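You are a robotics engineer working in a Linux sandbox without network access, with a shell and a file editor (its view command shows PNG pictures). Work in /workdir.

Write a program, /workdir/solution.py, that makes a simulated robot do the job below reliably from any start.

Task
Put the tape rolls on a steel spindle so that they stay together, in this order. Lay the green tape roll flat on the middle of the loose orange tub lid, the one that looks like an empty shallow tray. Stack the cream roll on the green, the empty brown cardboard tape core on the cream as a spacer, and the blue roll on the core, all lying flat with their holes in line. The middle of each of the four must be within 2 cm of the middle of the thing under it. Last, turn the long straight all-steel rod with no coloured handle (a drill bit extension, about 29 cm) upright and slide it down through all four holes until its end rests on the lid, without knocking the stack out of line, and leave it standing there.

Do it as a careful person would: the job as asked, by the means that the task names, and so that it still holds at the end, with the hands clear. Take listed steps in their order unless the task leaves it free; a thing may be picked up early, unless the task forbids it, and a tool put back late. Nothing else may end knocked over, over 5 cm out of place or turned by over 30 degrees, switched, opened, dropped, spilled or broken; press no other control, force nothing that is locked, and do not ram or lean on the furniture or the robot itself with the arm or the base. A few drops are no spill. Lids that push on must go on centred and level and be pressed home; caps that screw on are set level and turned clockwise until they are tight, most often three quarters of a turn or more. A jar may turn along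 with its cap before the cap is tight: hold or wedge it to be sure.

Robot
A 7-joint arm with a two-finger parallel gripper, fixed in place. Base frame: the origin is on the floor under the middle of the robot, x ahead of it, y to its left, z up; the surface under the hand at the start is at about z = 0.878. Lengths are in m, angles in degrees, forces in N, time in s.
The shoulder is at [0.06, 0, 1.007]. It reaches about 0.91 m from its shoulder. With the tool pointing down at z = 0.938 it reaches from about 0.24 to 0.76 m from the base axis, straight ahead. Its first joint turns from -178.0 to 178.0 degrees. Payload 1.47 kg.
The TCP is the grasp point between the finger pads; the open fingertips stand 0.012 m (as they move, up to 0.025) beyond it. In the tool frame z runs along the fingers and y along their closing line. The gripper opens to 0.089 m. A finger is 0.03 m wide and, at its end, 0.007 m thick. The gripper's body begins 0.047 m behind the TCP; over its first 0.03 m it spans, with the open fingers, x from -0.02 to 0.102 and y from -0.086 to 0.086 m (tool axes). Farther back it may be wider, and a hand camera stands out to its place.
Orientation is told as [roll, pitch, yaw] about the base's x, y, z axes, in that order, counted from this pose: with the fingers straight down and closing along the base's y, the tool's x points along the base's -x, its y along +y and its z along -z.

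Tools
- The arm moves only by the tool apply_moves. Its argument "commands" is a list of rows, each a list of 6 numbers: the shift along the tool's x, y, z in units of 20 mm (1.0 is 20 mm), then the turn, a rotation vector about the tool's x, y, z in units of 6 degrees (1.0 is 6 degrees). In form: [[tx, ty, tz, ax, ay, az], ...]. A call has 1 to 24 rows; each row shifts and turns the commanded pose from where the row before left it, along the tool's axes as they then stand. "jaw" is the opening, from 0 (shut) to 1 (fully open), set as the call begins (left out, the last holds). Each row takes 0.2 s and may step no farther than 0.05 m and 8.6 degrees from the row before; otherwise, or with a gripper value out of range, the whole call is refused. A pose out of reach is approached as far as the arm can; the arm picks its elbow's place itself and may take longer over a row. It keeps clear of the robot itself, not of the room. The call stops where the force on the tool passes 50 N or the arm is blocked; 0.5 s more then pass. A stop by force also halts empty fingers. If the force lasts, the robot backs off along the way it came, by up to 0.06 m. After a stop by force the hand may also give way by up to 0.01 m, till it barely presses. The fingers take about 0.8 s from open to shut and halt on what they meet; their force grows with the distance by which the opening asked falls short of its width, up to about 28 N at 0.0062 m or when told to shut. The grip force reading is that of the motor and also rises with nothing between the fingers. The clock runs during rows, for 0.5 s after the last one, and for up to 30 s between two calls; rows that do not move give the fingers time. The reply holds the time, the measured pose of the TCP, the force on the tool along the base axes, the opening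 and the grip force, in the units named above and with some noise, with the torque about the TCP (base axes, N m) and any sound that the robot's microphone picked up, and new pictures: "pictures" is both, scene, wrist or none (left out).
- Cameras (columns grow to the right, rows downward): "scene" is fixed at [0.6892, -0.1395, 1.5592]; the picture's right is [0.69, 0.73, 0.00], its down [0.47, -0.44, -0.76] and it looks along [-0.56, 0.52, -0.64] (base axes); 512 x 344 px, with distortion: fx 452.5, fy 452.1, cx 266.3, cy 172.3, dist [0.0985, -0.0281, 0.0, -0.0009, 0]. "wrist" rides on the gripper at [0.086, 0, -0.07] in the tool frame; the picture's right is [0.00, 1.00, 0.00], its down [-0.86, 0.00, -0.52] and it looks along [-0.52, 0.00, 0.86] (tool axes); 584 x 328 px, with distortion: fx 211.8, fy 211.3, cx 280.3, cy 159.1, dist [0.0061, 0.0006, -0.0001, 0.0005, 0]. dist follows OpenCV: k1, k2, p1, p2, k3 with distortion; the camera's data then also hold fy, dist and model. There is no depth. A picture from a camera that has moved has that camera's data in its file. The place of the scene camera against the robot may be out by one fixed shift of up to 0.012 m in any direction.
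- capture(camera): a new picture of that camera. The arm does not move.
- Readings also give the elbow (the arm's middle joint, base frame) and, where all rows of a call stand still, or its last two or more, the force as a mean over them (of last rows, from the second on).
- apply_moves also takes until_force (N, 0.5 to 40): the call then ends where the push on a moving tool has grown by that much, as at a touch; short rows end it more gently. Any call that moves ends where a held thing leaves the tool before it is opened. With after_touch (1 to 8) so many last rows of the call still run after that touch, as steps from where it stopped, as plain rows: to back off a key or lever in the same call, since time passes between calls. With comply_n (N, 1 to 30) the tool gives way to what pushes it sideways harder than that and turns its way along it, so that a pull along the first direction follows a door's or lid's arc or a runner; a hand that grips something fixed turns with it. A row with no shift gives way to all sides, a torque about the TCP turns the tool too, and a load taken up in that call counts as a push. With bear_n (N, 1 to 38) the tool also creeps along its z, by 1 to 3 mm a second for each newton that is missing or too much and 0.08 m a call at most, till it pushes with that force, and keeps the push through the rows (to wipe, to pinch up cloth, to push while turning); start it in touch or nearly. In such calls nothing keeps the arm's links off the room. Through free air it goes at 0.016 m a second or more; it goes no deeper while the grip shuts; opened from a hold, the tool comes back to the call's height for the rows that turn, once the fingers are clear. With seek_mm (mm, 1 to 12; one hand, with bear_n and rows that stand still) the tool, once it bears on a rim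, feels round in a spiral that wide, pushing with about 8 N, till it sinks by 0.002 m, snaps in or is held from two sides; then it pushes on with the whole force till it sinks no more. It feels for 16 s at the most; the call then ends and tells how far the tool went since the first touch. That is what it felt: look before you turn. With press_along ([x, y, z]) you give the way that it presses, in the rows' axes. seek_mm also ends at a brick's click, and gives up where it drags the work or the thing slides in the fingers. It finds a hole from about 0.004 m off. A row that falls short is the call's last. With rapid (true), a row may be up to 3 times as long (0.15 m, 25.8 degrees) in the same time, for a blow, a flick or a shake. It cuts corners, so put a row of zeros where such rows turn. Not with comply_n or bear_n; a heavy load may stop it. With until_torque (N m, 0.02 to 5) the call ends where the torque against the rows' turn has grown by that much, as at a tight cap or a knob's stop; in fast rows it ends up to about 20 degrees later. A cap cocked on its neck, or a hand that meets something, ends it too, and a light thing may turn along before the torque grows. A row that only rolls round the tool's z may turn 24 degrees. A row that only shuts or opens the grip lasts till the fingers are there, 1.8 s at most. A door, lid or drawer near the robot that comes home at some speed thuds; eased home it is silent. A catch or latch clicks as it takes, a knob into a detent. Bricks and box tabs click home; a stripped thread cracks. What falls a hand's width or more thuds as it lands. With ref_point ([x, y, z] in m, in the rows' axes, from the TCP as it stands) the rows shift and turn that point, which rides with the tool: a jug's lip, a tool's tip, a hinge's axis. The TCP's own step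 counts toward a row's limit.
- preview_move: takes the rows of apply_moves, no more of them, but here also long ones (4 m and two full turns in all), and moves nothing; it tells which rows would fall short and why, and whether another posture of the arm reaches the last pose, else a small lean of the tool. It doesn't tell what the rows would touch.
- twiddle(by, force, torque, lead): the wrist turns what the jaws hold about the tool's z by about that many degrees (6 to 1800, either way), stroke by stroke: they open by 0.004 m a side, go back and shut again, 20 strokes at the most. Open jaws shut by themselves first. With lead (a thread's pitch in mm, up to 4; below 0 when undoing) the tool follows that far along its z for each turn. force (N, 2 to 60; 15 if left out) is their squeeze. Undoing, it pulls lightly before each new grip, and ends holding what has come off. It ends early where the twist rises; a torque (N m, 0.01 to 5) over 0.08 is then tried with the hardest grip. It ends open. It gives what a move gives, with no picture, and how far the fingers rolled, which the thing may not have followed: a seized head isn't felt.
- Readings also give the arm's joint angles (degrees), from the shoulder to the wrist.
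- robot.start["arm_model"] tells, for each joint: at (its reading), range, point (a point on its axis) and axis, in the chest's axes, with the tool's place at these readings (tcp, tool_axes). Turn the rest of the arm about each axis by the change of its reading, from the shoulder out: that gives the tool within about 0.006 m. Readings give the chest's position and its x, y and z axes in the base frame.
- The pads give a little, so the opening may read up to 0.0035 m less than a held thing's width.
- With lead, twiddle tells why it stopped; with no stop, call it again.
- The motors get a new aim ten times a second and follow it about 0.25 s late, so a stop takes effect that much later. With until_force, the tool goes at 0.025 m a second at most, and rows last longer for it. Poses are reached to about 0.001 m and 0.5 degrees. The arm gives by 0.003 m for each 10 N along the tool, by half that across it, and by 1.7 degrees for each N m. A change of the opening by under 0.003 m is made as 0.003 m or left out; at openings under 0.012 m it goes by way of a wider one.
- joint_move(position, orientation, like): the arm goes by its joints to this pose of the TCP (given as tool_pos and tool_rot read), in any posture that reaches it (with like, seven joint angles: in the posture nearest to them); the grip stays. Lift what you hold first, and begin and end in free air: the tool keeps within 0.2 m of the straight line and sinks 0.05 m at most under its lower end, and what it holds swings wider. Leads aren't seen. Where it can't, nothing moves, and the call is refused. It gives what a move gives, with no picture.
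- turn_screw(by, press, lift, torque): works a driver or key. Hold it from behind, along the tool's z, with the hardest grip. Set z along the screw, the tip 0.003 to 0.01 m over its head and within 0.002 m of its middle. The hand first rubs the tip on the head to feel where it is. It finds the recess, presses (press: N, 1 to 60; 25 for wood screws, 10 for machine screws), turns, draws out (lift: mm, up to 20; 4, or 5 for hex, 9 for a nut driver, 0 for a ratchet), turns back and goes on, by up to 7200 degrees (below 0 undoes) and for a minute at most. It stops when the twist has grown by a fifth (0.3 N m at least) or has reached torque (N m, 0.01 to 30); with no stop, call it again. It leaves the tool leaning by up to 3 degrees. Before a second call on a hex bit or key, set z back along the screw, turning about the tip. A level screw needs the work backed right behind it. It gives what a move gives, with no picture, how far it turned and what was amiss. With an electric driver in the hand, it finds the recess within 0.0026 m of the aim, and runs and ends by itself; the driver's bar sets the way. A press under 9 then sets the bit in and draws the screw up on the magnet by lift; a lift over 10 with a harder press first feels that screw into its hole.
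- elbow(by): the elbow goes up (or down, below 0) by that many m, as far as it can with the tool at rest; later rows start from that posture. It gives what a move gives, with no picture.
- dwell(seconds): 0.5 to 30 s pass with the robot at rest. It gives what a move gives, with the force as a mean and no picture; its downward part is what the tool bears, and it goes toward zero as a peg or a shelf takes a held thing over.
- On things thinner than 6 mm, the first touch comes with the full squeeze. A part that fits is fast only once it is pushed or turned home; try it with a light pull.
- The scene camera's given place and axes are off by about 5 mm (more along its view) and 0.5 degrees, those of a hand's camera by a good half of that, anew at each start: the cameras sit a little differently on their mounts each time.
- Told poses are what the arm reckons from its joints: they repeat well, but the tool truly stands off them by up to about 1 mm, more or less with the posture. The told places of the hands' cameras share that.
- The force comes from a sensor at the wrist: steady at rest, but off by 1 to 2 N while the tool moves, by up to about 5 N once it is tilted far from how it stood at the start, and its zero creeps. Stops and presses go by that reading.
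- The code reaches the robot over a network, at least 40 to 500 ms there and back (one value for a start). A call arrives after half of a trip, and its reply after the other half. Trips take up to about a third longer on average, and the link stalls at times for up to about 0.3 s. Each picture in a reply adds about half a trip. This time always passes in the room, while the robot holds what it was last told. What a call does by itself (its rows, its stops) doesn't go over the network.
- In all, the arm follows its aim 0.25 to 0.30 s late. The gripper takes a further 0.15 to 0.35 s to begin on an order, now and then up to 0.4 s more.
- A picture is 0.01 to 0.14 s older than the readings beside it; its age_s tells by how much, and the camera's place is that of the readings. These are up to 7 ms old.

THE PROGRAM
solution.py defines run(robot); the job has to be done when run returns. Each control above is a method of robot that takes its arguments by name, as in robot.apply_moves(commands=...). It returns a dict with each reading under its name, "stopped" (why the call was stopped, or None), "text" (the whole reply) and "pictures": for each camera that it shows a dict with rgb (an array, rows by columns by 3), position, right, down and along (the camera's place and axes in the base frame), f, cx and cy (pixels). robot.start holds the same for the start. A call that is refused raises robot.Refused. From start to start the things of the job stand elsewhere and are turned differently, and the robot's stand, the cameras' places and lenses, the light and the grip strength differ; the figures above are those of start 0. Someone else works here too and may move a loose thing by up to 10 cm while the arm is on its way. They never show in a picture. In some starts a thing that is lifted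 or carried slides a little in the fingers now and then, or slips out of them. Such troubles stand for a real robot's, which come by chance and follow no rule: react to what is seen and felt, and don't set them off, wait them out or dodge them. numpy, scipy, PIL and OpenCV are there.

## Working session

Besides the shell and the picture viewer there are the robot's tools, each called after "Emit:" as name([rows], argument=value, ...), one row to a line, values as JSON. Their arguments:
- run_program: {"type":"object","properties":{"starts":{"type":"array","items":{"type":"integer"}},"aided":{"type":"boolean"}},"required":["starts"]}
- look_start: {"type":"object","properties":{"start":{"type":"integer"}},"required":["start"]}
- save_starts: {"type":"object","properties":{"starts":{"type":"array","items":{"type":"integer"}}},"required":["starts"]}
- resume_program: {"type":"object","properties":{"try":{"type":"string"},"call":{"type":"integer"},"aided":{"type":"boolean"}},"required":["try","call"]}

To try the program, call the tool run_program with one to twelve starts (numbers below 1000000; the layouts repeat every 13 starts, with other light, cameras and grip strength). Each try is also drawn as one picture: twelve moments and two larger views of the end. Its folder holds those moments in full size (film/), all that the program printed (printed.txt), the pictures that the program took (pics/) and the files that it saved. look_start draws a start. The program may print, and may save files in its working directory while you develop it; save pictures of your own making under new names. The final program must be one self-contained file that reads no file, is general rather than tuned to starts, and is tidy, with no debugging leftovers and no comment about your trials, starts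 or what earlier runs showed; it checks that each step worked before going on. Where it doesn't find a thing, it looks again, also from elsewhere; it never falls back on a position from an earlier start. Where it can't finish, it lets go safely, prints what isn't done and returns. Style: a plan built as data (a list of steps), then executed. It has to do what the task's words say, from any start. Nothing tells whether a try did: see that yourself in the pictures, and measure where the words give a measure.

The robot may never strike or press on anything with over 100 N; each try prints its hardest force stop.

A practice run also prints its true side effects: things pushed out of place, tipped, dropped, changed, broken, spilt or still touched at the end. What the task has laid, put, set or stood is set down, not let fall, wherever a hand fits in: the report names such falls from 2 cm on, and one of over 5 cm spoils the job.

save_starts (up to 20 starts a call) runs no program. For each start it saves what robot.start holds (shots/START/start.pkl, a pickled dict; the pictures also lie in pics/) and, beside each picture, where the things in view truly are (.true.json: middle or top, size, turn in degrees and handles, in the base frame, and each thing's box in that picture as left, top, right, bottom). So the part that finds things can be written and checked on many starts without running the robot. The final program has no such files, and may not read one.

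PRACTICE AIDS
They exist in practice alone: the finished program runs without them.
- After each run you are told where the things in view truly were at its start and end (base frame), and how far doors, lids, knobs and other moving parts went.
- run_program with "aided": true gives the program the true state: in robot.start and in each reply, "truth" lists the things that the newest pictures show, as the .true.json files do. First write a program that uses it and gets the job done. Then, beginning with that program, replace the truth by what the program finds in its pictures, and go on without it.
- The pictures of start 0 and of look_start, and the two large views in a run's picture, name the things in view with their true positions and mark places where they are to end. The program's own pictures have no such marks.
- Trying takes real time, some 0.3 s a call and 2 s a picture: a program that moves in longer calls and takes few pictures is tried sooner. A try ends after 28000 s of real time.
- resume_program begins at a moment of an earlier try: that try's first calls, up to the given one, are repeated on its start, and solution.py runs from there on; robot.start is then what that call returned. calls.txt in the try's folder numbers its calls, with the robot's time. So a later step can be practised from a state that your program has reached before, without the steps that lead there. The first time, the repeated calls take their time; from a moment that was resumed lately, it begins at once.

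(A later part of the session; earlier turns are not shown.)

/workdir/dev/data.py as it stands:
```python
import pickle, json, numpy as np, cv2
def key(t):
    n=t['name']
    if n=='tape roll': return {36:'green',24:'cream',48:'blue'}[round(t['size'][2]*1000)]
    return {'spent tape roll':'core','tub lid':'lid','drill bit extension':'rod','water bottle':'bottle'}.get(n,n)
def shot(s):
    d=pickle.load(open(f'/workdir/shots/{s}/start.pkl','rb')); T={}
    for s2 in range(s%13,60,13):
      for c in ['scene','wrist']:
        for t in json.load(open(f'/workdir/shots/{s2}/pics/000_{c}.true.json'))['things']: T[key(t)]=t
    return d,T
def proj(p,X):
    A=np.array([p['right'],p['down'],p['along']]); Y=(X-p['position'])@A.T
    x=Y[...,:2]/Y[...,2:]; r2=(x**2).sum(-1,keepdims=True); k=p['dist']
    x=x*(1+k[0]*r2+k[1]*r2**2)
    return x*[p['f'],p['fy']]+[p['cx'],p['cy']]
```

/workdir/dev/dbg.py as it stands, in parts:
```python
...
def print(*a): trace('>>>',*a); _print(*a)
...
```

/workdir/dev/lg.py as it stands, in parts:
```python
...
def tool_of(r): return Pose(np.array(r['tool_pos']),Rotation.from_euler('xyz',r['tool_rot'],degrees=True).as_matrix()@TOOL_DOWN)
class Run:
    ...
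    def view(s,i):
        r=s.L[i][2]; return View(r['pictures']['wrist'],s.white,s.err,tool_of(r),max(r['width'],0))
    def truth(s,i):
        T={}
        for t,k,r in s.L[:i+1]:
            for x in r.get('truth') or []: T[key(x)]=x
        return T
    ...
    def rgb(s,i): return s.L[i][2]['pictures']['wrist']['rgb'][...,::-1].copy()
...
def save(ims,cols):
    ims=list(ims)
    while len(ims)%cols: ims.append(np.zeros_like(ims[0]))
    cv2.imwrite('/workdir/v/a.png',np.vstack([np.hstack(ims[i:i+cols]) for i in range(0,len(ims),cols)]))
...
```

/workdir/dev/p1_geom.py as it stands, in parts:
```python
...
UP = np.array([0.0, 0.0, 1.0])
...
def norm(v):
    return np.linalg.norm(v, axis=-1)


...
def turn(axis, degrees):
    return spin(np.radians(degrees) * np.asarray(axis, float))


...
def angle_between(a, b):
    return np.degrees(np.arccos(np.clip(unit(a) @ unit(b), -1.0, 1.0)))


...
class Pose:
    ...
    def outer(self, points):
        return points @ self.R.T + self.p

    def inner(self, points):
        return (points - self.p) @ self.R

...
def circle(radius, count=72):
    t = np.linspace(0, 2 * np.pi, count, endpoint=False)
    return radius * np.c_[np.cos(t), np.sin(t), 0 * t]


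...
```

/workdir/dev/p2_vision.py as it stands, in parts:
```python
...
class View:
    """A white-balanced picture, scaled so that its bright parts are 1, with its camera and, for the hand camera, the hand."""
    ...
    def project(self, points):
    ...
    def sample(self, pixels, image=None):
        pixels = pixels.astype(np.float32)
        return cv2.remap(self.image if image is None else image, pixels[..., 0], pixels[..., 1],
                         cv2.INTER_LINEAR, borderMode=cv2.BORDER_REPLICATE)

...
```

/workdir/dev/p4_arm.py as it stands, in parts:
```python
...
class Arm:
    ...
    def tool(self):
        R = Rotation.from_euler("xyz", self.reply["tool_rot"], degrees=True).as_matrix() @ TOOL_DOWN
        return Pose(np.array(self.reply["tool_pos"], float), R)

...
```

```bash
cd /workdir/dev; cat p6_moves.py; cat dbg.py lg.py t19.py t20.py build.sh
```

```text
# ---------------------------------------------------------------- getting about

MARGIN = 0.018                # kept round and under the hand and its load on the way
TOUCH = 3.0


def arch(heights):
    """The lowest line without hollows that lies nowhere under these evenly spaced heights."""
    corners = [0]
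    while corners[-1] < len(heights) - 1:
        rises = heights[corners[-1] + 1:] - heights[corners[-1]]
        corners.append(corners[-1] + 1 + int(np.argmax(rises / np.arange(1, len(rises) + 1))))
    return np.interp(np.arange(len(heights)), corners, heights[corners])


def moving_points(bench, opening):
    """Points of the hand and what it holds, in the tool frame."""
    load = [bench.in_hand.outer(body_points(bench.held))] if bench.held else []
    return np.vstack([hand_points(opening), *load])


def lifted(pose, points, relief, sideways=MARGIN):
    """The pose, raised as far as it takes for the points to keep their margin."""
    return pose.shifted(max(0.0, MARGIN - relief.headroom(pose.outer(points), sideways)) * UP)


def route(bench, goal, opening):
    """The lowest way to the goal that the arm reaches, straight or bowed to a side, over all that stands about."""
    model, points, relief = bench.arm.model, moving_points(bench, opening), bench.relief(bench.table)
    line = model.between(bench.arm.tool, goal)
    # The start may be a tight place, so the margin grows from what there is.
    tight = max(relief.clearance(line[0].outer(points), MARGIN), Relief.STEP)
    margins = [min(tight + Relief.STEP * step, MARGIN) for step in range(len(line) - 1)] + [MARGIN]
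    bows = [np.zeros(3), -0.15 * heading(model.bearing(goal.p))]
    bows += [size * heading(side) for size in (0.04, 0.1) for side in range(0, 360, 45)]
    options = []
    for bow in [bow for bow in bows if norm(bow) < 0.01 * len(line)]:
        path = [pose.shifted(np.sin(phase) * bow) for pose, phase in zip(line, np.linspace(0, np.pi, len(line)))]
        heights = np.array([lifted(pose, points, relief, margin).p[2] for pose, margin in zip(path, margins)])
        heights = arch(np.maximum(heights, np.r_[heights[1:], 0]))
        options.append((heights.mean() + 0.4 * norm(bow),
                        [Pose(at_height(pose.p, z), pose.R) for pose, z in zip(path, heights)]))
    path = easiest(bench, options, lambda path: path[2::3] + path[-1:])
    if path is None:
        raise OutOfReach("the way is out of reach")
    return path


def travel(bench, goal, opening=None):
    """Go up, across and down to the goal."""
    arm = bench.arm
    path = route(bench, goal, max(arm.opening, opening or 0.0))
    speed = 0.12 if bench.held else 0.17
    if path[0].p[2] > arm.tool.p[2] + 0.002:
        arm.move(path[0], speed=speed)
    arm.move(*path[1:], speed=speed, opening=opening)
    arm.keep_elbow_up()
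    if path[-1].p[2] > goal.p[2] + 0.002:
        arm.move(goal, speed=0.08)


def go_and_look(bench, pose):
    """Look from the pose, or from above it if something stands there."""
    opening = None if bench.held else FULL_OPENING
    travel(bench, lifted(pose, moving_points(bench, FULL_OPENING), bench.relief(bench.table)), opening)
    return bench.look()


def backed(pose, distance):
    """The pose drawn back along the fingers."""
    return pose.shifted(-distance * pose.R[:, 2])


def easiest(bench, options, stages):
    """Of the (cost, pose) options, the cheapest pose for which the arm reaches all of stages(pose), or None."""
    for _, pose in sorted(options, key=lambda option: option[0]):
        if all(bench.arm.model.solve(stage) is not None for stage in stages(pose)):
            return pose
    return None


def awkwardness(bench, pose):
    """A small cost, like a lack of clearance in metres, for turning the wrist far and for reaching far."""
    model = bench.arm.model
    twist = model.twist(pose)
    return (2e-5 * abs(twist - model.twist(bench.arm.tool)) + 4e-4 * max(0.0, abs(twist) - 130)
            + 0.3 * max(0.0, norm(level(pose.p - model.points[0])) - 0.6))


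def room(relief, pose, opening):
    """The clearance of the fingers and, wanting more, of the hand's body at a pose; 0 if either has none."""
    fingers = relief.clearance(pose.outer(box_points(finger_boxes(opening))), 0.018)
    body = relief.clearance(pose.outer(BODY_POINTS), 0.06)
    return fingers + 0.4 * body if fingers >= 0.006 and body >= 0.009 else 0.0


# ---------------------------------------------------------------- surveying and searching

def sighting(view, name, centre, reach):
    """The best fit of a thing lying flat at about the centre's height, within reach of it, or None."""
    centre = centre + SHAPES[name].height / 2 * UP
    return best_fit([view], name, propose(view, name, centre, reach), height_spread=0.04)


def agreeing(fits):
    """The largest group of fits that put a thing in the same place, joined into one."""
    groups = [[other for other in fits if norm(other.pose.p - fit.pose.p) < 0.02] for fit in reversed(fits)]
    group = max(groups, key=len)
    return Fit(group[0].pose, [edges for fit in group for edges in fit.edges])


def survey(bench):
    """Find the lid and the rings, the table's height, what else stands about and how the hand camera sits."""
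    arm = bench.arm
    scene = arm.photograph("scene")
    first = [View(scene, estimate_white(scene["rgb"]), np.zeros(6)), bench.look()]
    seen = [sighting(view, name, bench.middle, 0.55) for view in first for name in SHAPES]
    places = np.array([fit.pose.p for fit in seen if fit] or [bench.middle])
    bench.middle = at_height((places.min(axis=0) + places.max(axis=0)) / 2, bench.table)
    with suppress(Trouble):
        arm.move(arm.tool.shifted(max(0.0, COUNTER + 0.38 - arm.tool.p[2]) * UP), opening=FULL_OPENING)
    stations, fits = [], {name: [] for name in SHAPES}
    for pose in bench.overviews():
        arm.swing_to(pose)
        stations.append([bench.look()])
        inward = -heading(arm.model.bearing(pose.p))
        for way in (inward, turn(UP, 70) @ inward):
            arm.move(pose.shifted(0.05 * way))
            stations[-1].append(bench.look())
        for name in SHAPES:
            fits[name] += filter(None, (sighting(view, name, bench.middle, 0.55) for view in stations[-1]))
        if len(stations) >= 3 and all(len(found) >= 2 for found in fits.values()):
            break
    missing = [TITLES[name] for name, found in fits.items() if not found]
    if missing:
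        raise Trouble(f"not found: {', '.join(missing)}")
    joined = {name: agreeing(found) for name, found in fits.items()}
    table = np.median([fit.pose.p[2] - SHAPES[name].height / 2 for name, fit in joined.items()])
    bench.mount_error, bench.table, bench.poses = calibrate(sum(stations, []), joined, table)
    bench.unsure_way = UP @ stations[0][0].camera.R
    bench.homes = dict(bench.poses)
    bench.clutter = np.vstack([raised_points(views, bench.table) for views in stations])
    for name, found in fits.items():
        for pose in [bench.poses[name]] + [f.pose for f in found if norm(f.pose.p - bench.poses[name].p) > 0.02]:
            bench.forget_clutter(name, pose)
    tall = bench.clutter[:, 2] > bench.table + TALL
    neighbours = cKDTree(bench.clutter).query_ball_point(bench.clutter, 0.02, return_length=True)
    bench.clutter[tall, 2] = np.maximum(bench.clutter[tall, 2], bench.table + TALLEST)
    bars = propose_rod([views[0] for views in stations], at_height(bench.middle, bench.table + ROD_RADIUS), 0.35,
                       bench.rings(), count=2)
    bench.clutter = np.vstack([bench.clutter[neighbours >= np.where(tall, 10, 20)],
                               *(bar.outer(body_points("rod")) for bar in bars)])


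def surveyed(bench):
    return bench.clutter is not None


def tour(bench):
    """Views from one high place after another. Up there, the empty arm unwinds if it has grown twisted."""
    for pose in bench.overviews():
        with suppress(OutOfReach):
            view = go_and_look(bench, pose)
            if not bench.held and bench.arm.twisted:
                bench.arm.swing_to(bench.arm.tool)
            yield view


def search(bench, name):
    """Look for the lid or a ring all over the bench."""
    for view in tour(bench):
        found = bench.measure(name, view, reach=0.55)
        bench.notice_changes(view, but=name)
        if found:
            return
    raise Trouble(f"{TITLES[name]} is not found")


def remeasure(bench, name, view):
    """Measure a thing that the hand has come to; it must still be about where the hand was sent."""
    before = bench.poses[name]
    if not bench.measure(name, view):
        bench.lost.add(name)
        raise Trouble(f"{TITLES[name]} is no longer here")
    bench.notice_changes(view, but=name)
    after = bench.poses[name]
    if norm(after.p - before.p) > 0.012 or angle_between(after.R[:, 2], before.R[:, 2]) > 8:
        raise Trouble(f"{TITLES[name]} is not where it was")


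def inspect_stack(bench):
    """Look at the lid and what lies on it from the side and above, and measure all of it."""
    point = bench.top("lid") + 0.07 * UP
    relief, bearing = bench.relief(bench.table), bench.arm.model.bearing(point)
    poses = [bench.viewpoint(point, bearing + twist, 62, 0.32, 22) for twist in (90, -90)]
    points = moving_points(bench, FULL_OPENING)
    view = go_and_look(bench, min(poses, key=lambda pose: lifted(pose, points, relief).p[2] + awkwardness(bench, pose)))
    bench.notice_changes(view)
    bench.measure_covered(view)
    return view



# ======== development wrapper
import pickle, time
_run = run
def _key(t):
    n=t['name']
    if n=='tape roll': return {36:'green',24:'cream',48:'blue'}[round(t['size'][2]*1000)]
    return {'spent tape roll':'core','tub lid':'lid','drill bit extension':'rod','water bottle':'bottle'}.get(n,n)
TRUTH={}
_f=open('trace.txt','w')
_print=print
def trace(*a): _print(*a,file=_f,flush=True)
def print(*a): trace('>>>',*a); _print(*a)
class Spy:
    def __init__(self, robot):
        self.robot=robot; self.start=robot.start; self.Refused=robot.Refused; self.log=[]; self.note('start',{},robot.start)
    def note(self,name,kw,r):
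        import sys
        f=sys._getframe(); names=[]
        while f:
            if f.f_code.co_name not in('note','call','go','g','run','<module>','__init__','move','photograph') and 'solution' in f.f_code.co_filename: names.append(f.f_code.co_name)
            f=f.f_back
        tag='/'.join(names[::-1][-4:])
        self.log.append((tag,{k:v for k,v in kw.items() if k!='commands'},{k:v for k,v in r.items() if k not in('scene','wrist')}))
        trace('#%d'%(len(self.log)-1),tag,r['clock'],r['tool_pos'],r['tool_rot'],'F',r['wrist_force'],'w',r['width'],r['grasp_force'],'q',[round(a) for a in r['joint angles']],(r['stopped'] or '')[:90],[l for l in r['text'].split('\n') if 'sound' in l or 'thud' in l or 'heard' in l] or '')
        for t in r.get('truth') or []:
            n=_key(t)
            if n in TRUTH and np.linalg.norm(np.array(TRUTH[n]['centre'])-t['centre'])>0.0015:
                trace('     * true',n,t['centre'],t.get('yaw'),t.get('tilt'))
            TRUTH[n]=t
    def __getattr__(self,name):
        def go(**kw):
            r=getattr(self.robot,name)(**kw)
            if 'tool_pos' in r: self.note(name,kw,r)
            return r
        return go
def run(robot):
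    spy=Spy(robot)
    try: _run(spy)
    finally: pickle.dump(spy.log,open('log.pkl','wb'))

def _err(name,pose):
    t=TRUTH.get(name)
    return '%s %s tilt %.1f'%(name,np.round(pose.p,4),pose.tilt)+(' err %s true tilt %s'%(np.round((pose.p-t['centre'])*1000,1),t.get('tilt')) if t else '')
def _wrap(owner,attr,after):
    f=getattr(owner,attr) if owner else globals()[attr]
    def g(*a,**k):
        r=f(*a,**k); after(r,*a,**k); return r
    if owner: setattr(owner,attr,g)
    else: globals()[attr]=g
_wrap(Bench,'measure',lambda r,b,n,*a,**k: trace('     measure',r,_err(n,b.poses[n])))
_wrap(Bench,'measure_held_ring',lambda r,b,v: trace('     held',_err(b.held,b.poses[b.held]),'in hand',np.round(b.in_hand.p*1000,1)))
def _st(r,b,n,v):
    f=fit_shape([v],SHAPES[n],b.poses[n],b.rings(but=n),reach=0.006,height_spread=0.004)
    if r is not True or f.support<0.8 or f.count<45 or b.held: trace('     still',n,r,round(f.support,2),f.count,np.round((f.pose.p-b.poses[n].p)*1000,1))
_wrap(Bench,'still_there',_st)
_wrap(Bench,'measure_covered',lambda r,b,v: [trace('     covered',_err(n,b.poses[n])) for n in SHAPES])
_wrap(Bench,'felt_table',lambda r,b,h: trace('     table',h,np.round(b.mount_error,4)))
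_wrap(None,'fit_rod',lambda r,*a: trace('     rod %.2f'%r[1],_err('rod',r[0]),round(heading_of(r[0].R[:,0]),1)))
def _cal(r,*a): trace('     calibrate',np.round(r[0],4),r[1]); [trace('       ',_err(n,p)) for n,p in r[2].items()]
_wrap(None,'calibrate',_cal)
_wrap(None,'easiest',lambda r,b,o,s: trace('     options',len(o),np.round(sorted(x[0] for x in o)[:4],4)))
def _rel(r,b,*a,**k):
    if not hasattr(b,'saved'): b.saved=1; pickle.dump((b.clutter,{n:(p.p,p.R) for n,p in b.poses.items()},b.table,b.mount_error),open('bench.pkl','wb'))
_wrap(Bench,'relief',_rel)
_wrap(None,'propose_rod',lambda r,*a,**k: [trace('     bar',_err('rod',p),round(heading_of(p.R[:,0]))) for p in r])
from data import *
import time,glob,sys
exec(''.join(open('/workdir/dev/'+f).read() for f in ['p0_head.py','p1_geom.py','p2_vision.py','p2b_rod.py','p3_scene.py','p4_arm.py','p5_bench.py','p6_moves.py','p7_task.py']))
np.set_printoptions(suppress=True,linewidth=170,precision=1)
def tool_of(r): return Pose(np.array(r['tool_pos']),Rotation.from_euler('xyz',r['tool_rot'],degrees=True).as_matrix()@TOOL_DOWN)
class Run:
    def __init__(s,name):
        s.dir=glob.glob('/workdir/runs/'+name)[-1]; s.L=pickle.load(open(s.dir+'/log.pkl','rb'))
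        s.clutter,s.poses,s.table,s.err=pickle.load(open(s.dir+'/bench.pkl','rb'))
        for l in open(s.dir+'/trace.txt'):
            if l.startswith('     table'): s.err=np.array(l[l.index('[')+1:l.index(']')].split(),float); s.table=float(l.split()[1]); break
        s.looks=[i for i,(t,k,r) in enumerate(s.L) if 'wrist' in (r.get('pictures') or {})]
        s.white=np.median([estimate_white(s.L[i][2]['pictures']['wrist']['rgb']) for i in s.looks[:11]],0)
    def view(s,i):
        r=s.L[i][2]; return View(r['pictures']['wrist'],s.white,s.err,tool_of(r),max(r['width'],0))
    def truth(s,i):
        T={}
        for t,k,r in s.L[:i+1]:
            for x in r.get('truth') or []: T[key(x)]=x
        return T
    def pose(s,i,n):
        t=s.truth(i)[n]; return Pose(np.array(t['centre']),turn(UP,t['yaw']))
    def rgb(s,i): return s.L[i][2]['pictures']['wrist']['rgb'][...,::-1].copy()
def draw(im,fit,k=2,gain=0):
    for e in fit.edges:
        m=e.misfit(fit.pose)
        for px,mm,n,sg in zip(e.pixels,m,e.normals,e.noise):
            a=tuple(np.round((px+0.5)*k-0.5).astype(int))
            cv2.circle(im,a,1,(255,255,0) if abs(mm)<2.5 else (0,0,255),-1)
            if gain: cv2.line(im,a,tuple(np.round((px-gain*mm*sg*n+0.5)*k-0.5).astype(int)),(255,0,255),1)
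def save(ims,cols):
    ims=list(ims)
    while len(ims)%cols: ims.append(np.zeros_like(ims[0]))
    cv2.imwrite('/workdir/v/a.png',np.vstack([np.hstack(ims[i:i+cols]) for i in range(0,len(ims),cols)]))
class FakeArm: pass
def fake_bench(r,i,held=None):
    b=Bench.__new__(Bench); b.arm=FakeArm(); b.arm.tool=tool_of(r.L[i][2]); b.arm.model=Kinematics(r.L[0][2]); b.arm.opening=r.L[i][2]['width']; b.arm.reply=r.L[i][2]
    b.table=r.table; b.clutter=r.clutter; b.lost=set(); b.held=held; b.laid=Counter(); b.mount_error=r.err
    T=r.truth(i); b.poses={n:(r.pose(i,n) if n in T else Pose(*r.poses[n])) for n in SHAPES}; b.homes={n:Pose(*r.poses[n]) for n in SHAPES}
    if held: b.in_hand=b.arm.tool.inverse()@b.poses[held] if held!='rod' else None
    return b
from lg import *
for d in sorted(glob.glob('/workdir/runs/'+sys.argv[1])):
    try: L=pickle.load(open(d+'/log.pkl','rb'))
    except Exception: continue
    out=[]; t0=None
    for j,(t,k,r) in enumerate(L):
        new={key(x):x for x in r.get('truth') or []}
        if r['grasp_force']>15 and abs(r['width']-0.0092)<0.0008 and 'rod' in t and 'rod' in new:
            tool=tool_of(r); lean=angle_between(tool.R[:,2],-UP); t0=t0 or r['clock']
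            p=tool.inner(np.array(new['rod']['centre']))*1000; g=r['grasp_force']
            e='%.0fs:L%.0f:%+.0f(%.0f,%.0f)'%(r['clock']-t0,lean,new['rod']['tilt']-lean,p[0],p[2])
            if not out or e.split(':',1)[1][:7]!=out[-1].split(':',1)[1][:7]: out.append(e)
    if out: print(d[-11:],'%.0fN'%g,' '.join(out[:7]))
from lg import *
ims=[]
for n in ('018_start33','018_start35','018_start36','018_start34','018_start38','011_start17'):
    r=Run(n); i=[i for i in r.looks if r.L[i][0].startswith('stand_rod/look_at_load')][0]
    im=cv2.resize(r.rgb(i)[:,170:390],None,fx=1.9,fy=1.6,interpolation=cv2.INTER_CUBIC); cv2.putText(im,n+' %s'%r.truth(i)['rod']['tilt'],(3,14),0,0.5,(0,0,255)); ims.append(im)
save(ims,3)
#!/bin/bash
cd /workdir/dev
cat p0_head.py p1_geom.py p2_vision.py p2b_rod.py p3_scene.py p4_arm.py p5_bench.py p6_moves.py p7_task.py "$@" > ../solution.py
python -c "import ast;ast.parse(open('../solution.py').read())" && wc -l ../solution.py
```

```bash
cd /workdir/dev; ls ../runs | tail -50 | tr '\n' ' '; echo; python t19.py '01[0148]_*' 2>&1 | cut -c1-260
```

```text
007_start0 008_start1 008_start2 008_start3 008_start4 009_start3 009_start5 009_start6 009_start7 009_start8 009_start9 010_start10 010_start11 010_start12 010_start13 010_start14 010_start15 010_start8 010_start9 011_start16 011_start17 011_start18 011_start19 011_start20 011_start21 011_start22 011_start23 012_start24 012_start25 012_start26 012_start27 012_start28 012_start29 013_start24 014_start25 014_start26 014_start27 014_start28 014_start29 015_start30 015_start31 015_start32 016_start30 017_start30 018_start33 018_start34 018_start35 018_start36 018_start37 018_start38 
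010_start10 28N 0s:L0:+1(-54,20) 1s:L0:-0(-54,20) 8s:L0:+1(-54,19) 13s:L90:-1(-53,20) 19s:L90:-0(-57,21) 28s:L90:-1(-56,20)
010_start11 28N 0s:L0:+1(-41,20) 14s:L90:-1(-41,20) 15s:L90:-0(-41,19) 19s:L90:-1(-41,19) 31s:L90:-0(-41,20)
010_start12 28N 0s:L0:+1(-51,20) 1s:L0:-0(-51,20) 14s:L90:+0(-52,19) 14s:L90:-1(-52,20) 18s:L90:-0(-51,20) 30s:L90:+0(-52,19)
010_start13 28N 0s:L0:+1(-51,19) 15s:L90:-1(-51,20) 35s:L90:-0(-51,20)
010_start14 28N 0s:L0:+1(-53,20) 1s:L1:+0(-53,21) 3s:L0:+1(-53,21) 9s:L0:-0(-53,20) 10s:L0:+1(-53,21) 14s:L90:-1(-54,20) 18s:L90:-0(-53,21)
010_start15 28N 0s:L0:+1(-53,20) 14s:L90:-0(-52,20) 32s:L90:+0(-54,20)
/010_start8 28N 0s:L1:+0(-51,20) 2s:L0:-0(-51,20) 15s:L90:-0(-52,20) 18s:L90:+0(-52,20) 22s:L90:-0(-51,20)
/010_start9 22N 0s:L0:+1(-49,20) 1s:L0:-0(-50,21) 9s:L0:+3(-51,22) 14s:L90:+3(-50,22) 18s:L90:+2(-50,22) 27s:L90:+3(-50,22)
011_start16 28N 0s:L1:+0(-52,20) 1s:L0:-0(-52,20) 14s:L90:-0(-52,21) 15s:L90:+0(-52,20) 20s:L90:-0(-52,21) 33s:L90:+0(-52,20) 34s:L90:-0(-52,20)
011_start17 21N 0s:L0:+1(-41,19) 16s:L90:-1(-41,20)
011_start18 28N 0s:L0:+1(-43,20) 1s:L0:-0(-43,20) 9s:L0:+1(-42,20) 14s:L90:+1(-42,22) 20s:L90:+2(-42,23) 21s:L90:+1(-42,23) 26s:L90:+2(-42,23)
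011_start19 28N 0s:L0:+1(-53,20) 3s:L0:-0(-53,20) 10s:L0:+1(-53,20) 12s:L0:-0(-52,20) 15s:L90:-1(-53,20) 22s:L90:-0(-52,20)
011_start20 28N 0s:L0:+1(-41,19) 14s:L90:-1(-42,20) 26s:L90:-0(-41,20)
011_start21 28N 0s:L0:+1(-50,19) 1s:L0:-0(-50,20) 11s:L0:+1(-51,21) 14s:L90:-0(-51,21) 23s:L90:+0(-50,19) 28s:L90:-0(-51,20) 32s:L90:+0(-51,20)
011_start22 28N 0s:L1:+0(-52,21) 2s:L0:-0(-52,21) 4s:L0:+1(-51,21) 16s:L90:+0(-52,20) 23s:L90:-0(-51,20)
011_start23 27N 0s:L0:+1(-52,20) 1s:L1:-1(-52,20) 3s:L0:+1(-51,20) 14s:L90:-1(-52,20)
014_start25 27N 0s:L0:+1(-41,21) 1s:L0:-0(-41,21) 5s:L1:+0(-41,20) 78s:L0:+1(-83,21) 90s:L90:+0(-83,20) 91s:L90:-0(-83,20) 93s:L90:+0(-83,20)
014_start26 28N 0s:L0:+1(-54,20) 9s:L1:+0(-53,20) 11s:L0:+1(-53,20) 14s:L90:-1(-53,21)
014_start28 22N 0s:L0:+1(-51,19) 10s:L0:+2(-50,21) 16s:L90:+2(-49,22)
014_start29 28N 0s:L0:+1(-51,20) 1s:L0:-0(-51,19) 11s:L0:+1(-51,20) 14s:L90:-0(-52,20)
018_start33 19N 0s:L0:+1(-43,20) 1s:L0:-0(-44,21) 8s:L0:+2(-43,22) 10s:L0:+6(-42,26) 13s:L90:+6(-43,27)
018_start34 28N 0s:L0:+1(-51,20) 2s:L0:-0(-52,19) 9s:L0:+1(-52,20) 14s:L90:-1(-52,19)
018_start35 28N 0s:L0:+1(-51,20) 11s:L0:-0(-50,21) 15s:L90:-1(-51,20) 18s:L89:-0(-51,20) 21s:L90:-0(-51,20) 34s:L90:-1(-51,21)
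018_start36 28N 0s:L1:+0(-52,19) 1s:L0:+1(-53,19) 8s:L0:+5(-52,22) 12s:L90:+5(-52,22) 13s:L90:+4(-52,22) 23s:L90:+5(-52,23) 27s:L90:+4(-53,23)
018_start37 27N 0s:L1:+0(-42,20) 1s:L0:+1(-42,20) 8s:L0:+3(-42,22) 13s:L90:+3(-43,22)
018_start38 27N 0s:L0:+1(-55,19) 1s:L0:-0(-54,19) 3s:L0:+1(-54,19) 8s:L0:+4(-53,22) 13s:L90:+5(-54,24)
```

```bash
cd /workdir/runs/018_start33; grep -n "stand_rod\|rod" trace.txt | tail -32 | cut -c1-250
```

```text
288:#135 stand_rod/pick_rod 243.9 [0.3962, 0.3378, 0.935] [-0.1, -0.1, 111.9] F [0.4, -0.2, -0.2] w 0.0352 0.0 q [59, 3, -14, 119, 1, 58, 112]  
289:#136 stand_rod/pick_rod/feel_for_table 246.9 [0.3963, 0.3379, 0.9217] [-0.1, -0.1, 111.9] F [0.0, -0.2, 0.4] w 0.0356 0.0 q [59, 4, -14, 120, 1, 56, 112] stopped in row 12: the force on the tool changed by as much as was asked; the commanded po 
290:#137 stand_rod/pick_rod 248.0 [0.3956, 0.3372, 0.9229] [0.3, 0.1, 112.1] F [0.2, -0.5, -0.1] w 0.0352 0.1 q [59, 4, -14, 120, 1, 57, 112]  
291:#138 stand_rod/pick_rod/take 249.1 [0.3956, 0.3373, 0.923] [0.3, 0.1, 112.1] F [0.0, -0.2, 0.0] w 0.0352 0.0 q [59, 4, -14, 120, 1, 57, 112]  
292:#139 stand_rod/pick_rod/take/grip 251.0 [0.3953, 0.3373, 0.9241] [0.3, 0.1, 112.1] F [0.0, -0.3, 0.1] w 0.0092 19.4 q [59, 4, -14, 120, 1, 57, 112]  
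293:#140 stand_rod/pick_rod/take 252.2 [0.3961, 0.3376, 0.9388] [0.3, 0.2, 112.1] F [0.1, -0.4, -1.2] w 0.0092 19.6 q [59, 3, -14, 118, 1, 59, 112]  
294:     * true rod [0.38, 0.378, 0.918] 22.0 0
297:#141 stand_rod/travel 253.5 [0.3958, 0.3374, 0.9466] [0.3, 0.2, 112.1] F [0.2, -0.1, -1.2] w 0.0092 19.7 q [59, 3, -14, 117, 1, 60, 112]  
298:     * true rod [0.38, 0.378, 0.926] 22.0 0
299:#142 stand_rod/travel 259.0 [0.4182, 0.1352, 1.1106] [0.2, 0.3, -90.4] F [0.0, -0.4, -1.0] w 0.0092 20.1 q [66, -23, -35, 111, -13, 88, -56]  
300:     * true rod [0.418, 0.092, 1.088] 180.0 2
301:#143 stand_rod/travel 260.9 [0.4237, 0.0833, 1.1143] [0.0, 0.0, -50.2] F [0.2, -0.3, -1.1] w 0.0092 20.2 q [72, -30, -43, 112, -20, 92, -97]  
302:     * true rod [0.451, 0.051, 1.088] -140.0 6
304:#144 stand_rod/travel 264.2 [0.4251, 0.0844, 1.116] [102.9, 89.7, 53.2] F [-0.3, 0.4, -1.3] w 0.0092 19.6 q [109, -52, -101, 100, 31, 110, -106]  
305:     * true rod [0.408, 0.105, 1.073] -140.0 96
306:#145 stand_rod/look_at_load/look 265.1 [0.4249, 0.0847, 1.1158] [98.6, 89.7, 48.8] F [-0.4, 0.1, -1.3] w 0.0092 20.7 q [108, -52, -101, 100, 31, 110, -106]  
309:#146 stand_rod/travel 267.0 [0.425, 0.0845, 1.1269] [94.0, 89.7, 44.2] F [-0.3, 0.3, -1.5] w 0.0092 20.2 q [108, -52, -100, 99, 32, 110, -105]  
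310:     * true rod [0.408, 0.105, 1.084] -140.0 96
311:#147 stand_rod/travel 269.9 [0.327, 0.1999, 1.2782] [-154.0, 89.8, 156.3] F [0.0, 0.0, -1.5] w 0.0092 19.8 q [88, -38, -68, 112, 54, 101, -95]  
312:     * true rod [0.31, 0.22, 1.235] -140.0 96
313:#148 stand_rod/lower 275.4 [0.3277, 0.1993, 1.1636] [-160.1, 89.8, 150.2] F [0.0, 0.3, -1.3] w 0.0092 20.0 q [91, -37, -78, 124, 48, 99, -110]  
314:     * true rod [0.311, 0.219, 1.118] -140.0 96
315:#149 stand_rod/lower 278.8 [0.3276, 0.1995, 1.0977] [-167.2, 90.0, 142.6] F [-0.2, 0.5, -1.1] w 0.0092 20.4 q [96, -38, -86, 128, 44, 95, -117]  
316:     * true rod [0.31, 0.22, 1.053] -140.0 96
317:#150 stand_rod/lower 281.4 [0.3279, 0.1992, 1.0914] [-171.2, 89.8, 138.6] F [0.1, 0.1, 0.4] w 0.0092 19.4 q [96, -38, -88, 129, 43, 95, -118] stopped in row 9: the force on the tool changed by as much as was asked; the commanded pos 
318:     * true rod [0.311, 0.22, 1.046] -140.0 96
319:#151 stand_rod/release/grip 283.0 [0.3279, 0.1992, 1.0914] [-170.6, 89.8, 139.1] F [-0.1, 0.3, 0.0] w 0.036 0.1 q [96, -38, -88, 129, 43, 95, -118]  
320:     * true rod [0.329, 0.192, 1.04] -136.0 110
321:#152 stand_rod/release 285.7 [0.4173, 0.0917, 1.091] [-172.2, 89.8, 137.6] F [-0.3, -0.1, -0.1] w 0.036 0.1 q [108, -50, -104, 104, 32, 108, -110]  
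323:#153 check_rod/inspect_stack/go_and_look/travel 286.8 [0.4176, 0.0915, 1.0955] [-169.7, 89.8, 140.1] F [-0.4, 0.1, -0.1] w 0.036 0.1 q [108, -50, -104, 104, 32, 109, -110]  
324:#154 check_rod/inspect_stack/go_and_look/travel 288.5 [0.4288, 0.077, 1.1157] [-0.4, 61.8, -48.9] F [-0.6, 0.3, -0.2] w 0.0888 0.0 q [107, -37, -97, 94, 19, 111, -110]  
325:#155 check_rod/inspect_stack/go_and_look/look 289.5 [0.4288, 0.0767, 1.1157] [-0.2, 62.0, -48.9] F [0.0, 0.1, -0.1] w 0.0888 0.0 q [107, -37, -97, 94, 19, 111, -110]  
```

```bash
cd /workdir/dev; cat > t21.py <<'E'
from lg import *
ims=[]
for n in ('018_start33','018_start35','018_start36','018_start34','018_start38','011_start17'):
    r=Run(n); i=[i for i in r.looks if r.L[i][0].startswith('stand_rod/look_at_load')][0]
    v=r.view(i); c=int(v.middle[0]); print(n,v.size,v.focal,v.middle,v.tool.inner(v.camera.p)*1000, v.tool.R.T@v.camera.R[:,2]*100)
    im=cv2.resize(r.rgb(i)[:,c-35:c+35],None,fx=3,fy=3,interpolation=cv2.INTER_CUBIC); cv2.putText(im,n[-7:]+' %s'%r.truth(i)['rod']['tilt'],(3,14),0,0.5,(0,0,255)); ims.append(im)
save(ims,6)
E
python t21.py
```

```text
018_start33 [584 328] [211.8 211.3] [280.3 159.1] [ 87.1  -0.  -69.8] [-51.9   0.1  85.5]
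018_start35 [584 328] [211.8 211.3] [280.3 159.1] [ 82.8  -1.1 -68.6] [-52.1   0.1  85.3]
018_start36 [584 328] [211.8 211.3] [280.3 159.1] [ 88.7   2.5 -70.6] [-52.1   0.2  85.3]
018_start34 [584 328] [211.8 211.3] [280.3 159.1] [ 83.4   0.1 -71.4] [-52.1   0.1  85.3]
018_start38 [584 328] [211.8 211.3] [280.3 159.1] [ 90.8  -1.5 -78.1] [-52.2  -0.3  85.3]
011_start17 [584 328] [211.8 211.3] [280.3 159.1] [ 87.5   1.1 -72.8] [-52.   -0.2  85.4]
```

View /workdir/v/a.png

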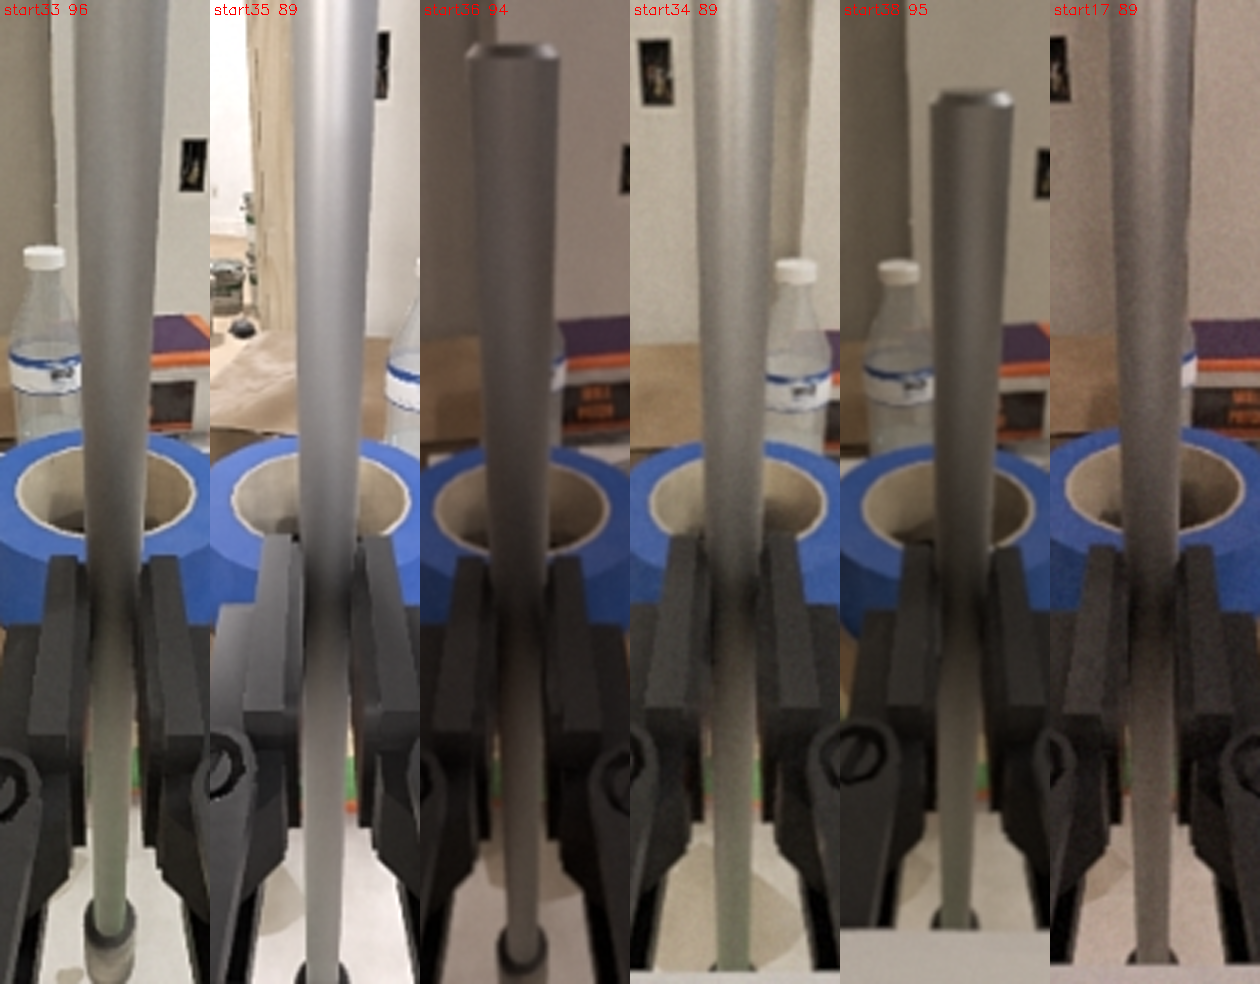

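```bash
cd /workdir/dev; cat > mkrod.py <<'E'
from lg import *
out=[]
for d in sorted(glob.glob('/workdir/runs/0*')):
    try: r=Run(d.split('/')[-1])
    except Exception as e: continue
    for i in r.looks:
        if r.L[i][0].startswith('stand_rod/look_at_load') and r.L[i][2].get('truth') is not None:
            T=r.truth(i)
            if 'rod' not in T or abs(r.L[i][2]['width']-0.0092)>0.002: continue
            tool=tool_of(r.L[i][2]); lean=angle_between(tool.R[:,2],-UP)
            out.append((d.split('/')[-1],r.L[i][2]['pictures']['wrist'],r.white,r.err,(tool.p,tool.R),r.L[i][2]['width'],T['rod']['tilt']-lean,tool.inner(np.array(T['rod']['centre']))))
pickle.dump(out,open('rodviews.pkl','wb')); print(len(out))
E
python mkrod.py
cat > t22.py <<'E'
from lg import *
D=pickle.load(open('rodviews.pkl','rb'))
PAD=np.array([0,0,0.02])
def taper(v,along):
    ys=np.arange(-80,81)*0.0001; res=[]
    ths=np.arange(-5,20,0.25)
    for th in ths:
        pose=v.tool@Pose(PAD,turn([0,1,0],th))
        pts=pose.outer(np.stack(np.broadcast_arrays(along[:,None],ys,0.0),-1))
        c=np.log(v.sample(v.project(pts)))
        g=norm(c[:,4:]-c[:,:-4]); g=np.sqrt(g); P=g.mean(0)
        res.append(np.max(P[:-100]+P[100:]))
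    return ths[np.argmax(res)],max(res)
def shoulder(v,cx):
    ths=np.arange(-5,12,0.25); res=[]
    a=np.radians(np.r_[np.arange(20,50,5),np.arange(135,165,5)]); ring=np.c_[0*a,np.cos(a),np.sin(a)]
    for th in ths:
        pose=v.tool@Pose(PAD,turn([0,1,0],th))
        b=[np.log(v.sample(v.project(pose.outer(ring*rad+[cx-0.105,0,0]))[None])[0]).mean(-1) for rad in (0.0075,0.0105)]
        res.append(np.mean(b[1]-b[0]))
    return ths[np.argmax(res)],max(res)
for n,pic,white,err,tool,w,th,c in D:
    v=View(pic,white,err,Pose(*tool),w)
    a=taper(v,np.arange(0.022,0.075,0.001)); b=shoulder(v,c[0])
    print(n,'true %+.1f'%th,np.round(c*1000),'taper %+.2f %.2f'%a,'shoulder %+.2f %.2f'%b)
E
python t22.py
```

```text
97
006_start0 true -1.0 [-43.  -0.  21.] taper -0.50 0.85 shoulder -1.25 0.79
006_start0 true -1.0 [-43.  -0.  21.] taper +3.75 0.81 shoulder +8.00 0.46
006_start0 true -1.0 [-43.   0.  21.] taper +2.00 0.99 shoulder +2.25 0.15
008_start1 true -0.8 [-51.  -0.  20.] taper +0.75 0.95 shoulder -1.75 0.47
008_start1 true -1.2 [-51.   0.  21.] taper +6.50 1.00 shoulder +11.75 0.38
008_start1 true -0.8 [-52.  -1.  21.] taper -0.25 1.10 shoulder +0.00 0.19
008_start2 true -0.8 [-54.   0.  20.] taper -1.00 0.80 shoulder -1.25 0.96
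008_start2 true +0.0 [-55.   0.  21.] taper +1.00 0.76 shoulder +8.00 0.49
008_start2 true -0.0 [-56.  -0.  21.] taper +1.00 0.74 shoulder -0.75 0.19
008_start4 true +0.2 [-41.   0.  20.] taper +0.25 0.89 shoulder -1.25 0.77
008_start4 true -0.2 [-41.  -0.  21.] taper -1.25 0.78 shoulder -1.25 0.41
008_start4 true -0.1 [-41.  -0.  21.] taper +10.00 0.94 shoulder +1.25 0.19
009_start3 true -1.0 [-40.   0.  20.] taper +14.00 0.79 shoulder -1.75 0.54
009_start3 true -1.1 [-40.  -0.  20.] taper -3.75 0.76 shoulder -1.50 0.41
009_start3 true -1.1 [-41.  -0.  20.] taper -3.00 0.86 shoulder +11.75 0.31
009_start5 true -0.9 [-52.  -0.  20.] taper +0.50 0.80 shoulder +11.75 0.27
009_start5 true -0.1 [-55.  -0.  21.] taper +8.25 0.93 shoulder +7.75 0.40
009_start5 true -0.1 [-55.  -0.  21.] taper +5.25 0.89 shoulder -2.75 0.00
009_start6 true -1.0 [-53.   0.  20.] taper +8.25 0.73 shoulder +10.50 0.22
009_start6 true -1.1 [-53.   0.  20.] taper +19.50 0.88 shoulder +7.50 0.43
009_start6 true -1.0 [-53.  -0.  20.] taper +19.75 0.70 shoulder -3.50 -0.00
009_start7 true -0.3 [-44.  -0.  19.] taper -0.75 0.96 shoulder -1.75 0.95
009_start7 true -0.0 [-43.   1.  20.] taper -1.75 1.15 shoulder -1.75 0.65
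009_start7 true -0.1 [-44.   0.  20.] taper -1.00 1.15 shoulder +1.50 0.16
009_start8 true -0.9 [-53.  -0.  19.] taper +0.50 0.97 shoulder +10.25 0.34
009_start8 true -1.0 [-53.   1.  19.] taper +2.25 1.07 shoulder +11.75 0.49
009_start8 true -1.0 [-53.   1.  19.] taper +1.00 1.03 shoulder -1.75 -0.04
010_start10 true -1.0 [-53.  -0.  20.] taper -0.50 0.86 shoulder +4.75 0.23
010_start10 true -0.3 [-57.  -0.  20.] taper +0.00 1.02 shoulder +7.50 0.46
010_start10 true -0.9 [-56.  -0.  20.] taper +0.00 0.87 shoulder +1.00 0.01
010_start11 true -0.4 [-41.   0.  19.] taper +5.25 0.83 shoulder +10.25 0.24
010_start11 true -0.8 [-41.  -0.  20.] taper +13.00 0.82 shoulder +7.75 0.39
010_start11 true -0.3 [-41.  -0.  20.] taper +19.75 0.78 shoulder +2.75 0.09
010_start12 true -0.8 [-52.   1.  20.] taper +0.50 0.86 shoulder -1.00 0.43
010_start12 true -0.1 [-51.   1.  20.] taper +7.50 0.88 shoulder +7.25 0.37
010_start12 true +0.0 [-52.   1.  19.] taper -1.00 0.86 shoulder -1.00 0.13
010_start13 true -1.0 [-51.   0.  20.] taper +1.00 0.83 shoulder +9.50 0.25
010_start13 true -0.8 [-52.  -1.  20.] taper -1.25 0.66 shoulder +7.75 0.43
010_start13 true -0.4 [-51.  -1.  20.] taper -0.25 0.96 shoulder -2.00 -0.00
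010_start14 true -0.7 [-54.   0.  20.] taper -0.75 0.87 shoulder +10.25 0.17
010_start14 true -0.2 [-53.   0.  20.] taper +0.50 0.75 shoulder +7.25 0.32
010_start14 true -0.9 [-54.   0.  20.] taper -0.25 0.90 shoulder -5.00 0.00
010_start15 true -0.1 [-53.   0.  20.] taper -1.25 0.67 shoulder +3.25 0.15
010_start15 true -0.1 [-54.  -0.  21.] taper +19.75 0.82 shoulder +7.50 0.33
010_start15 true +0.2 [-54.   0.  20.] taper +2.50 0.64 shoulder -2.50 -0.00
010_start8 true +0.0 [-52.  -1.  20.] taper -1.00 0.90 shoulder -0.75 0.52
010_start8 true -0.0 [-51.  -0.  21.] taper +11.25 0.96 shoulder -0.75 0.35
010_start8 true -0.0 [-51.   0.  20.] taper +0.00 0.80 shoulder +11.75 0.44
010_start9 true +2.8 [-50.  -0.  22.] taper +3.00 0.82 shoulder +1.25 0.37
010_start9 true +2.1 [-50.   1.  22.] taper +3.00 0.88 shoulder +1.50 0.43
010_start9 true +2.9 [-50.  -0.  22.] taper +3.50 0.87 shoulder +11.75 -0.04
011_start16 true +0.0 [-52.  -0.  20.] taper +1.00 0.85 shoulder -1.50 0.98
011_start16 true -0.0 [-52.  -1.  21.] taper +1.50 0.79 shoulder -1.25 0.68
011_start16 true -0.0 [-52.   0.  20.] taper +0.00 0.82 shoulder +0.00 0.12
011_start17 true -0.9 [-41.   0.  20.] taper +0.75 0.82 shoulder -1.50 0.56
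011_start17 true -1.3 [-42.  -0.  20.] taper +12.25 0.91 shoulder -1.00 0.53
011_start17 true -0.9 [-41.  -1.  20.] taper -1.25 0.75 shoulder +2.25 0.13
011_start18 true +1.3 [-43.   0.  23.] taper +5.50 0.78 shoulder +0.75 0.60
011_start18 true +1.0 [-42.   1.  23.] taper +10.25 0.86 shoulder +5.50 0.37
011_start18 true +2.0 [-43.  -0.  22.] taper +0.75 0.78 shoulder +1.50 0.13
011_start19 true -0.6 [-53.   0.  20.] taper -1.00 0.91 shoulder -1.50 0.80
011_start19 true -0.0 [-52.  -0.  20.] taper +1.00 0.80 shoulder -1.50 0.49
011_start19 true -0.0 [-53.  -0.  20.] taper +0.50 0.97 shoulder -0.25 0.18
011_start20 true -0.8 [-42.   0.  20.] taper +0.00 0.89 shoulder -1.50 0.57
011_start20 true -0.8 [-41.  -0.  20.] taper -2.25 0.97 shoulder +5.75 0.33
011_start20 true -0.2 [-41.  -1.  20.] taper -0.25 0.98 shoulder -0.50 0.07
011_start21 true -0.1 [-50.  -0.  20.] taper -0.75 0.72 shoulder -1.00 0.56
011_start21 true +0.0 [-50.  -0.  19.] taper +19.75 0.72 shoulder -0.75 0.35
011_start21 true +0.0 [-51.  -1.  20.] taper -0.25 0.65 shoulder -0.25 0.16
011_start22 true +0.1 [-52.  -1.  20.] taper -1.25 0.73 shoulder +0.00 0.68
011_start22 true -0.0 [-51.  -0.  20.] taper -0.25 0.62 shoulder +5.75 0.47
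011_start22 true -0.0 [-51.   0.  21.] taper -0.25 0.72 shoulder +0.50 0.08
011_start23 true -1.1 [-51.  -0.  20.] taper -1.50 0.76 shoulder +9.00 0.13
011_start23 true -1.0 [-52.  -0.  19.] taper +4.25 0.90 shoulder +5.00 0.36
011_start23 true -1.0 [-52.  -0.  20.] taper +2.00 0.76 shoulder -4.25 0.01
013_start24 true -1.1 [-51.   0.  19.] taper +13.75 0.84 shoulder -0.75 0.39
013_start24 true -0.9 [-52.  -1.  20.] taper +16.50 0.82 shoulder +6.00 0.35
013_start24 true -1.0 [-52.  -0.  19.] taper +17.25 0.79 shoulder +0.50 0.11
014_start25 true -0.0 [-83.   0.  20.] taper -0.75 0.87 shoulder +10.25 0.25
014_start25 true -0.3 [-83.   0.  20.] taper +2.00 0.74 shoulder +5.25 0.37
014_start25 true -0.9 [-84.   0.  20.] taper +7.25 0.84 shoulder -5.00 -0.76
014_start26 true -1.0 [-53.   1.  21.] taper -1.50 0.92 shoulder -1.00 0.51
014_start26 true -0.8 [-54.   0.  21.] taper -1.50 0.76 shoulder +6.00 0.38
014_start26 true -0.9 [-53.   0.  20.] taper -0.75 1.07 shoulder -1.50 0.01
014_start28 true +2.2 [-49.  -0.  22.] taper +2.25 0.83 shoulder +0.75 0.76
014_start28 true +1.9 [-49.  -1.  23.] taper +2.25 0.73 shoulder -0.75 0.67
014_start29 true -0.3 [-51.  -0.  20.] taper +0.00 0.86 shoulder +11.50 0.34
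015_start30 true -1.0 [-52.   0.  21.] taper -1.75 0.86 shoulder -0.75 0.54
015_start30 true -0.9 [-52.   0.  20.] taper +0.00 0.91 shoulder -0.75 0.57
015_start31 true -0.5 [-81.   0.  20.] taper +8.75 0.81 shoulder +10.75 0.30
015_start32 true -0.7 [-43.  -1.  19.] taper -1.00 0.81 shoulder -1.50 0.72
018_start33 true +6.0 [-43.  -0.  26.] taper +5.75 0.99 shoulder +2.50 0.50
018_start34 true -1.0 [-52.  -0.  19.] taper +0.75 0.75 shoulder -0.75 0.24
018_start35 true -0.5 [-51.   0.  20.] taper -1.75 0.80 shoulder -1.25 0.99
018_start36 true +4.0 [-52.   0.  22.] taper +18.50 0.74 shoulder +2.50 0.70
018_start37 true +3.0 [-42.  -1.  22.] taper +3.00 0.84 shoulder +2.00 0.80
018_start38 true +5.1 [-54.   1.  24.] taper +7.75 0.97 shoulder +2.75 0.74
```

```bash
cd /workdir/dev; cat > t23.py <<'E'
from lg import *
D=pickle.load(open('rodviews.pkl','rb'))
PAD=np.array([0,0,0.02]); ims=[]; last=None
for n,pic,white,err,tool,w,th,c in D:
    if n==last: continue
    last=n
    v=View(pic,white,err,Pose(*tool),w)
    im=cv2.resize(pic['rgb'][268:,255:305,::-1],None,fx=3,fy=3,interpolation=cv2.INTER_CUBIC)
    pose=v.tool@Pose(c,turn([0,1,0],th))
    px=v.project(pose.outer(np.array([[-0.105,0.0065,0.0055],[-0.105,-0.0065,0.0055]])))
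    for p in px: cv2.circle(im,tuple(np.round((p-[255,268]+0.5)*3-0.5).astype(int)),1,(0,0,255),-1)
    cv2.putText(im,n[9:]+' %.0f %.0f'%(th,c[0]*1000),(3,14),0,0.5,(0,255,255)); ims.append(im)
save(ims,9)
E
python t23.py
```

```text
(no output)
```

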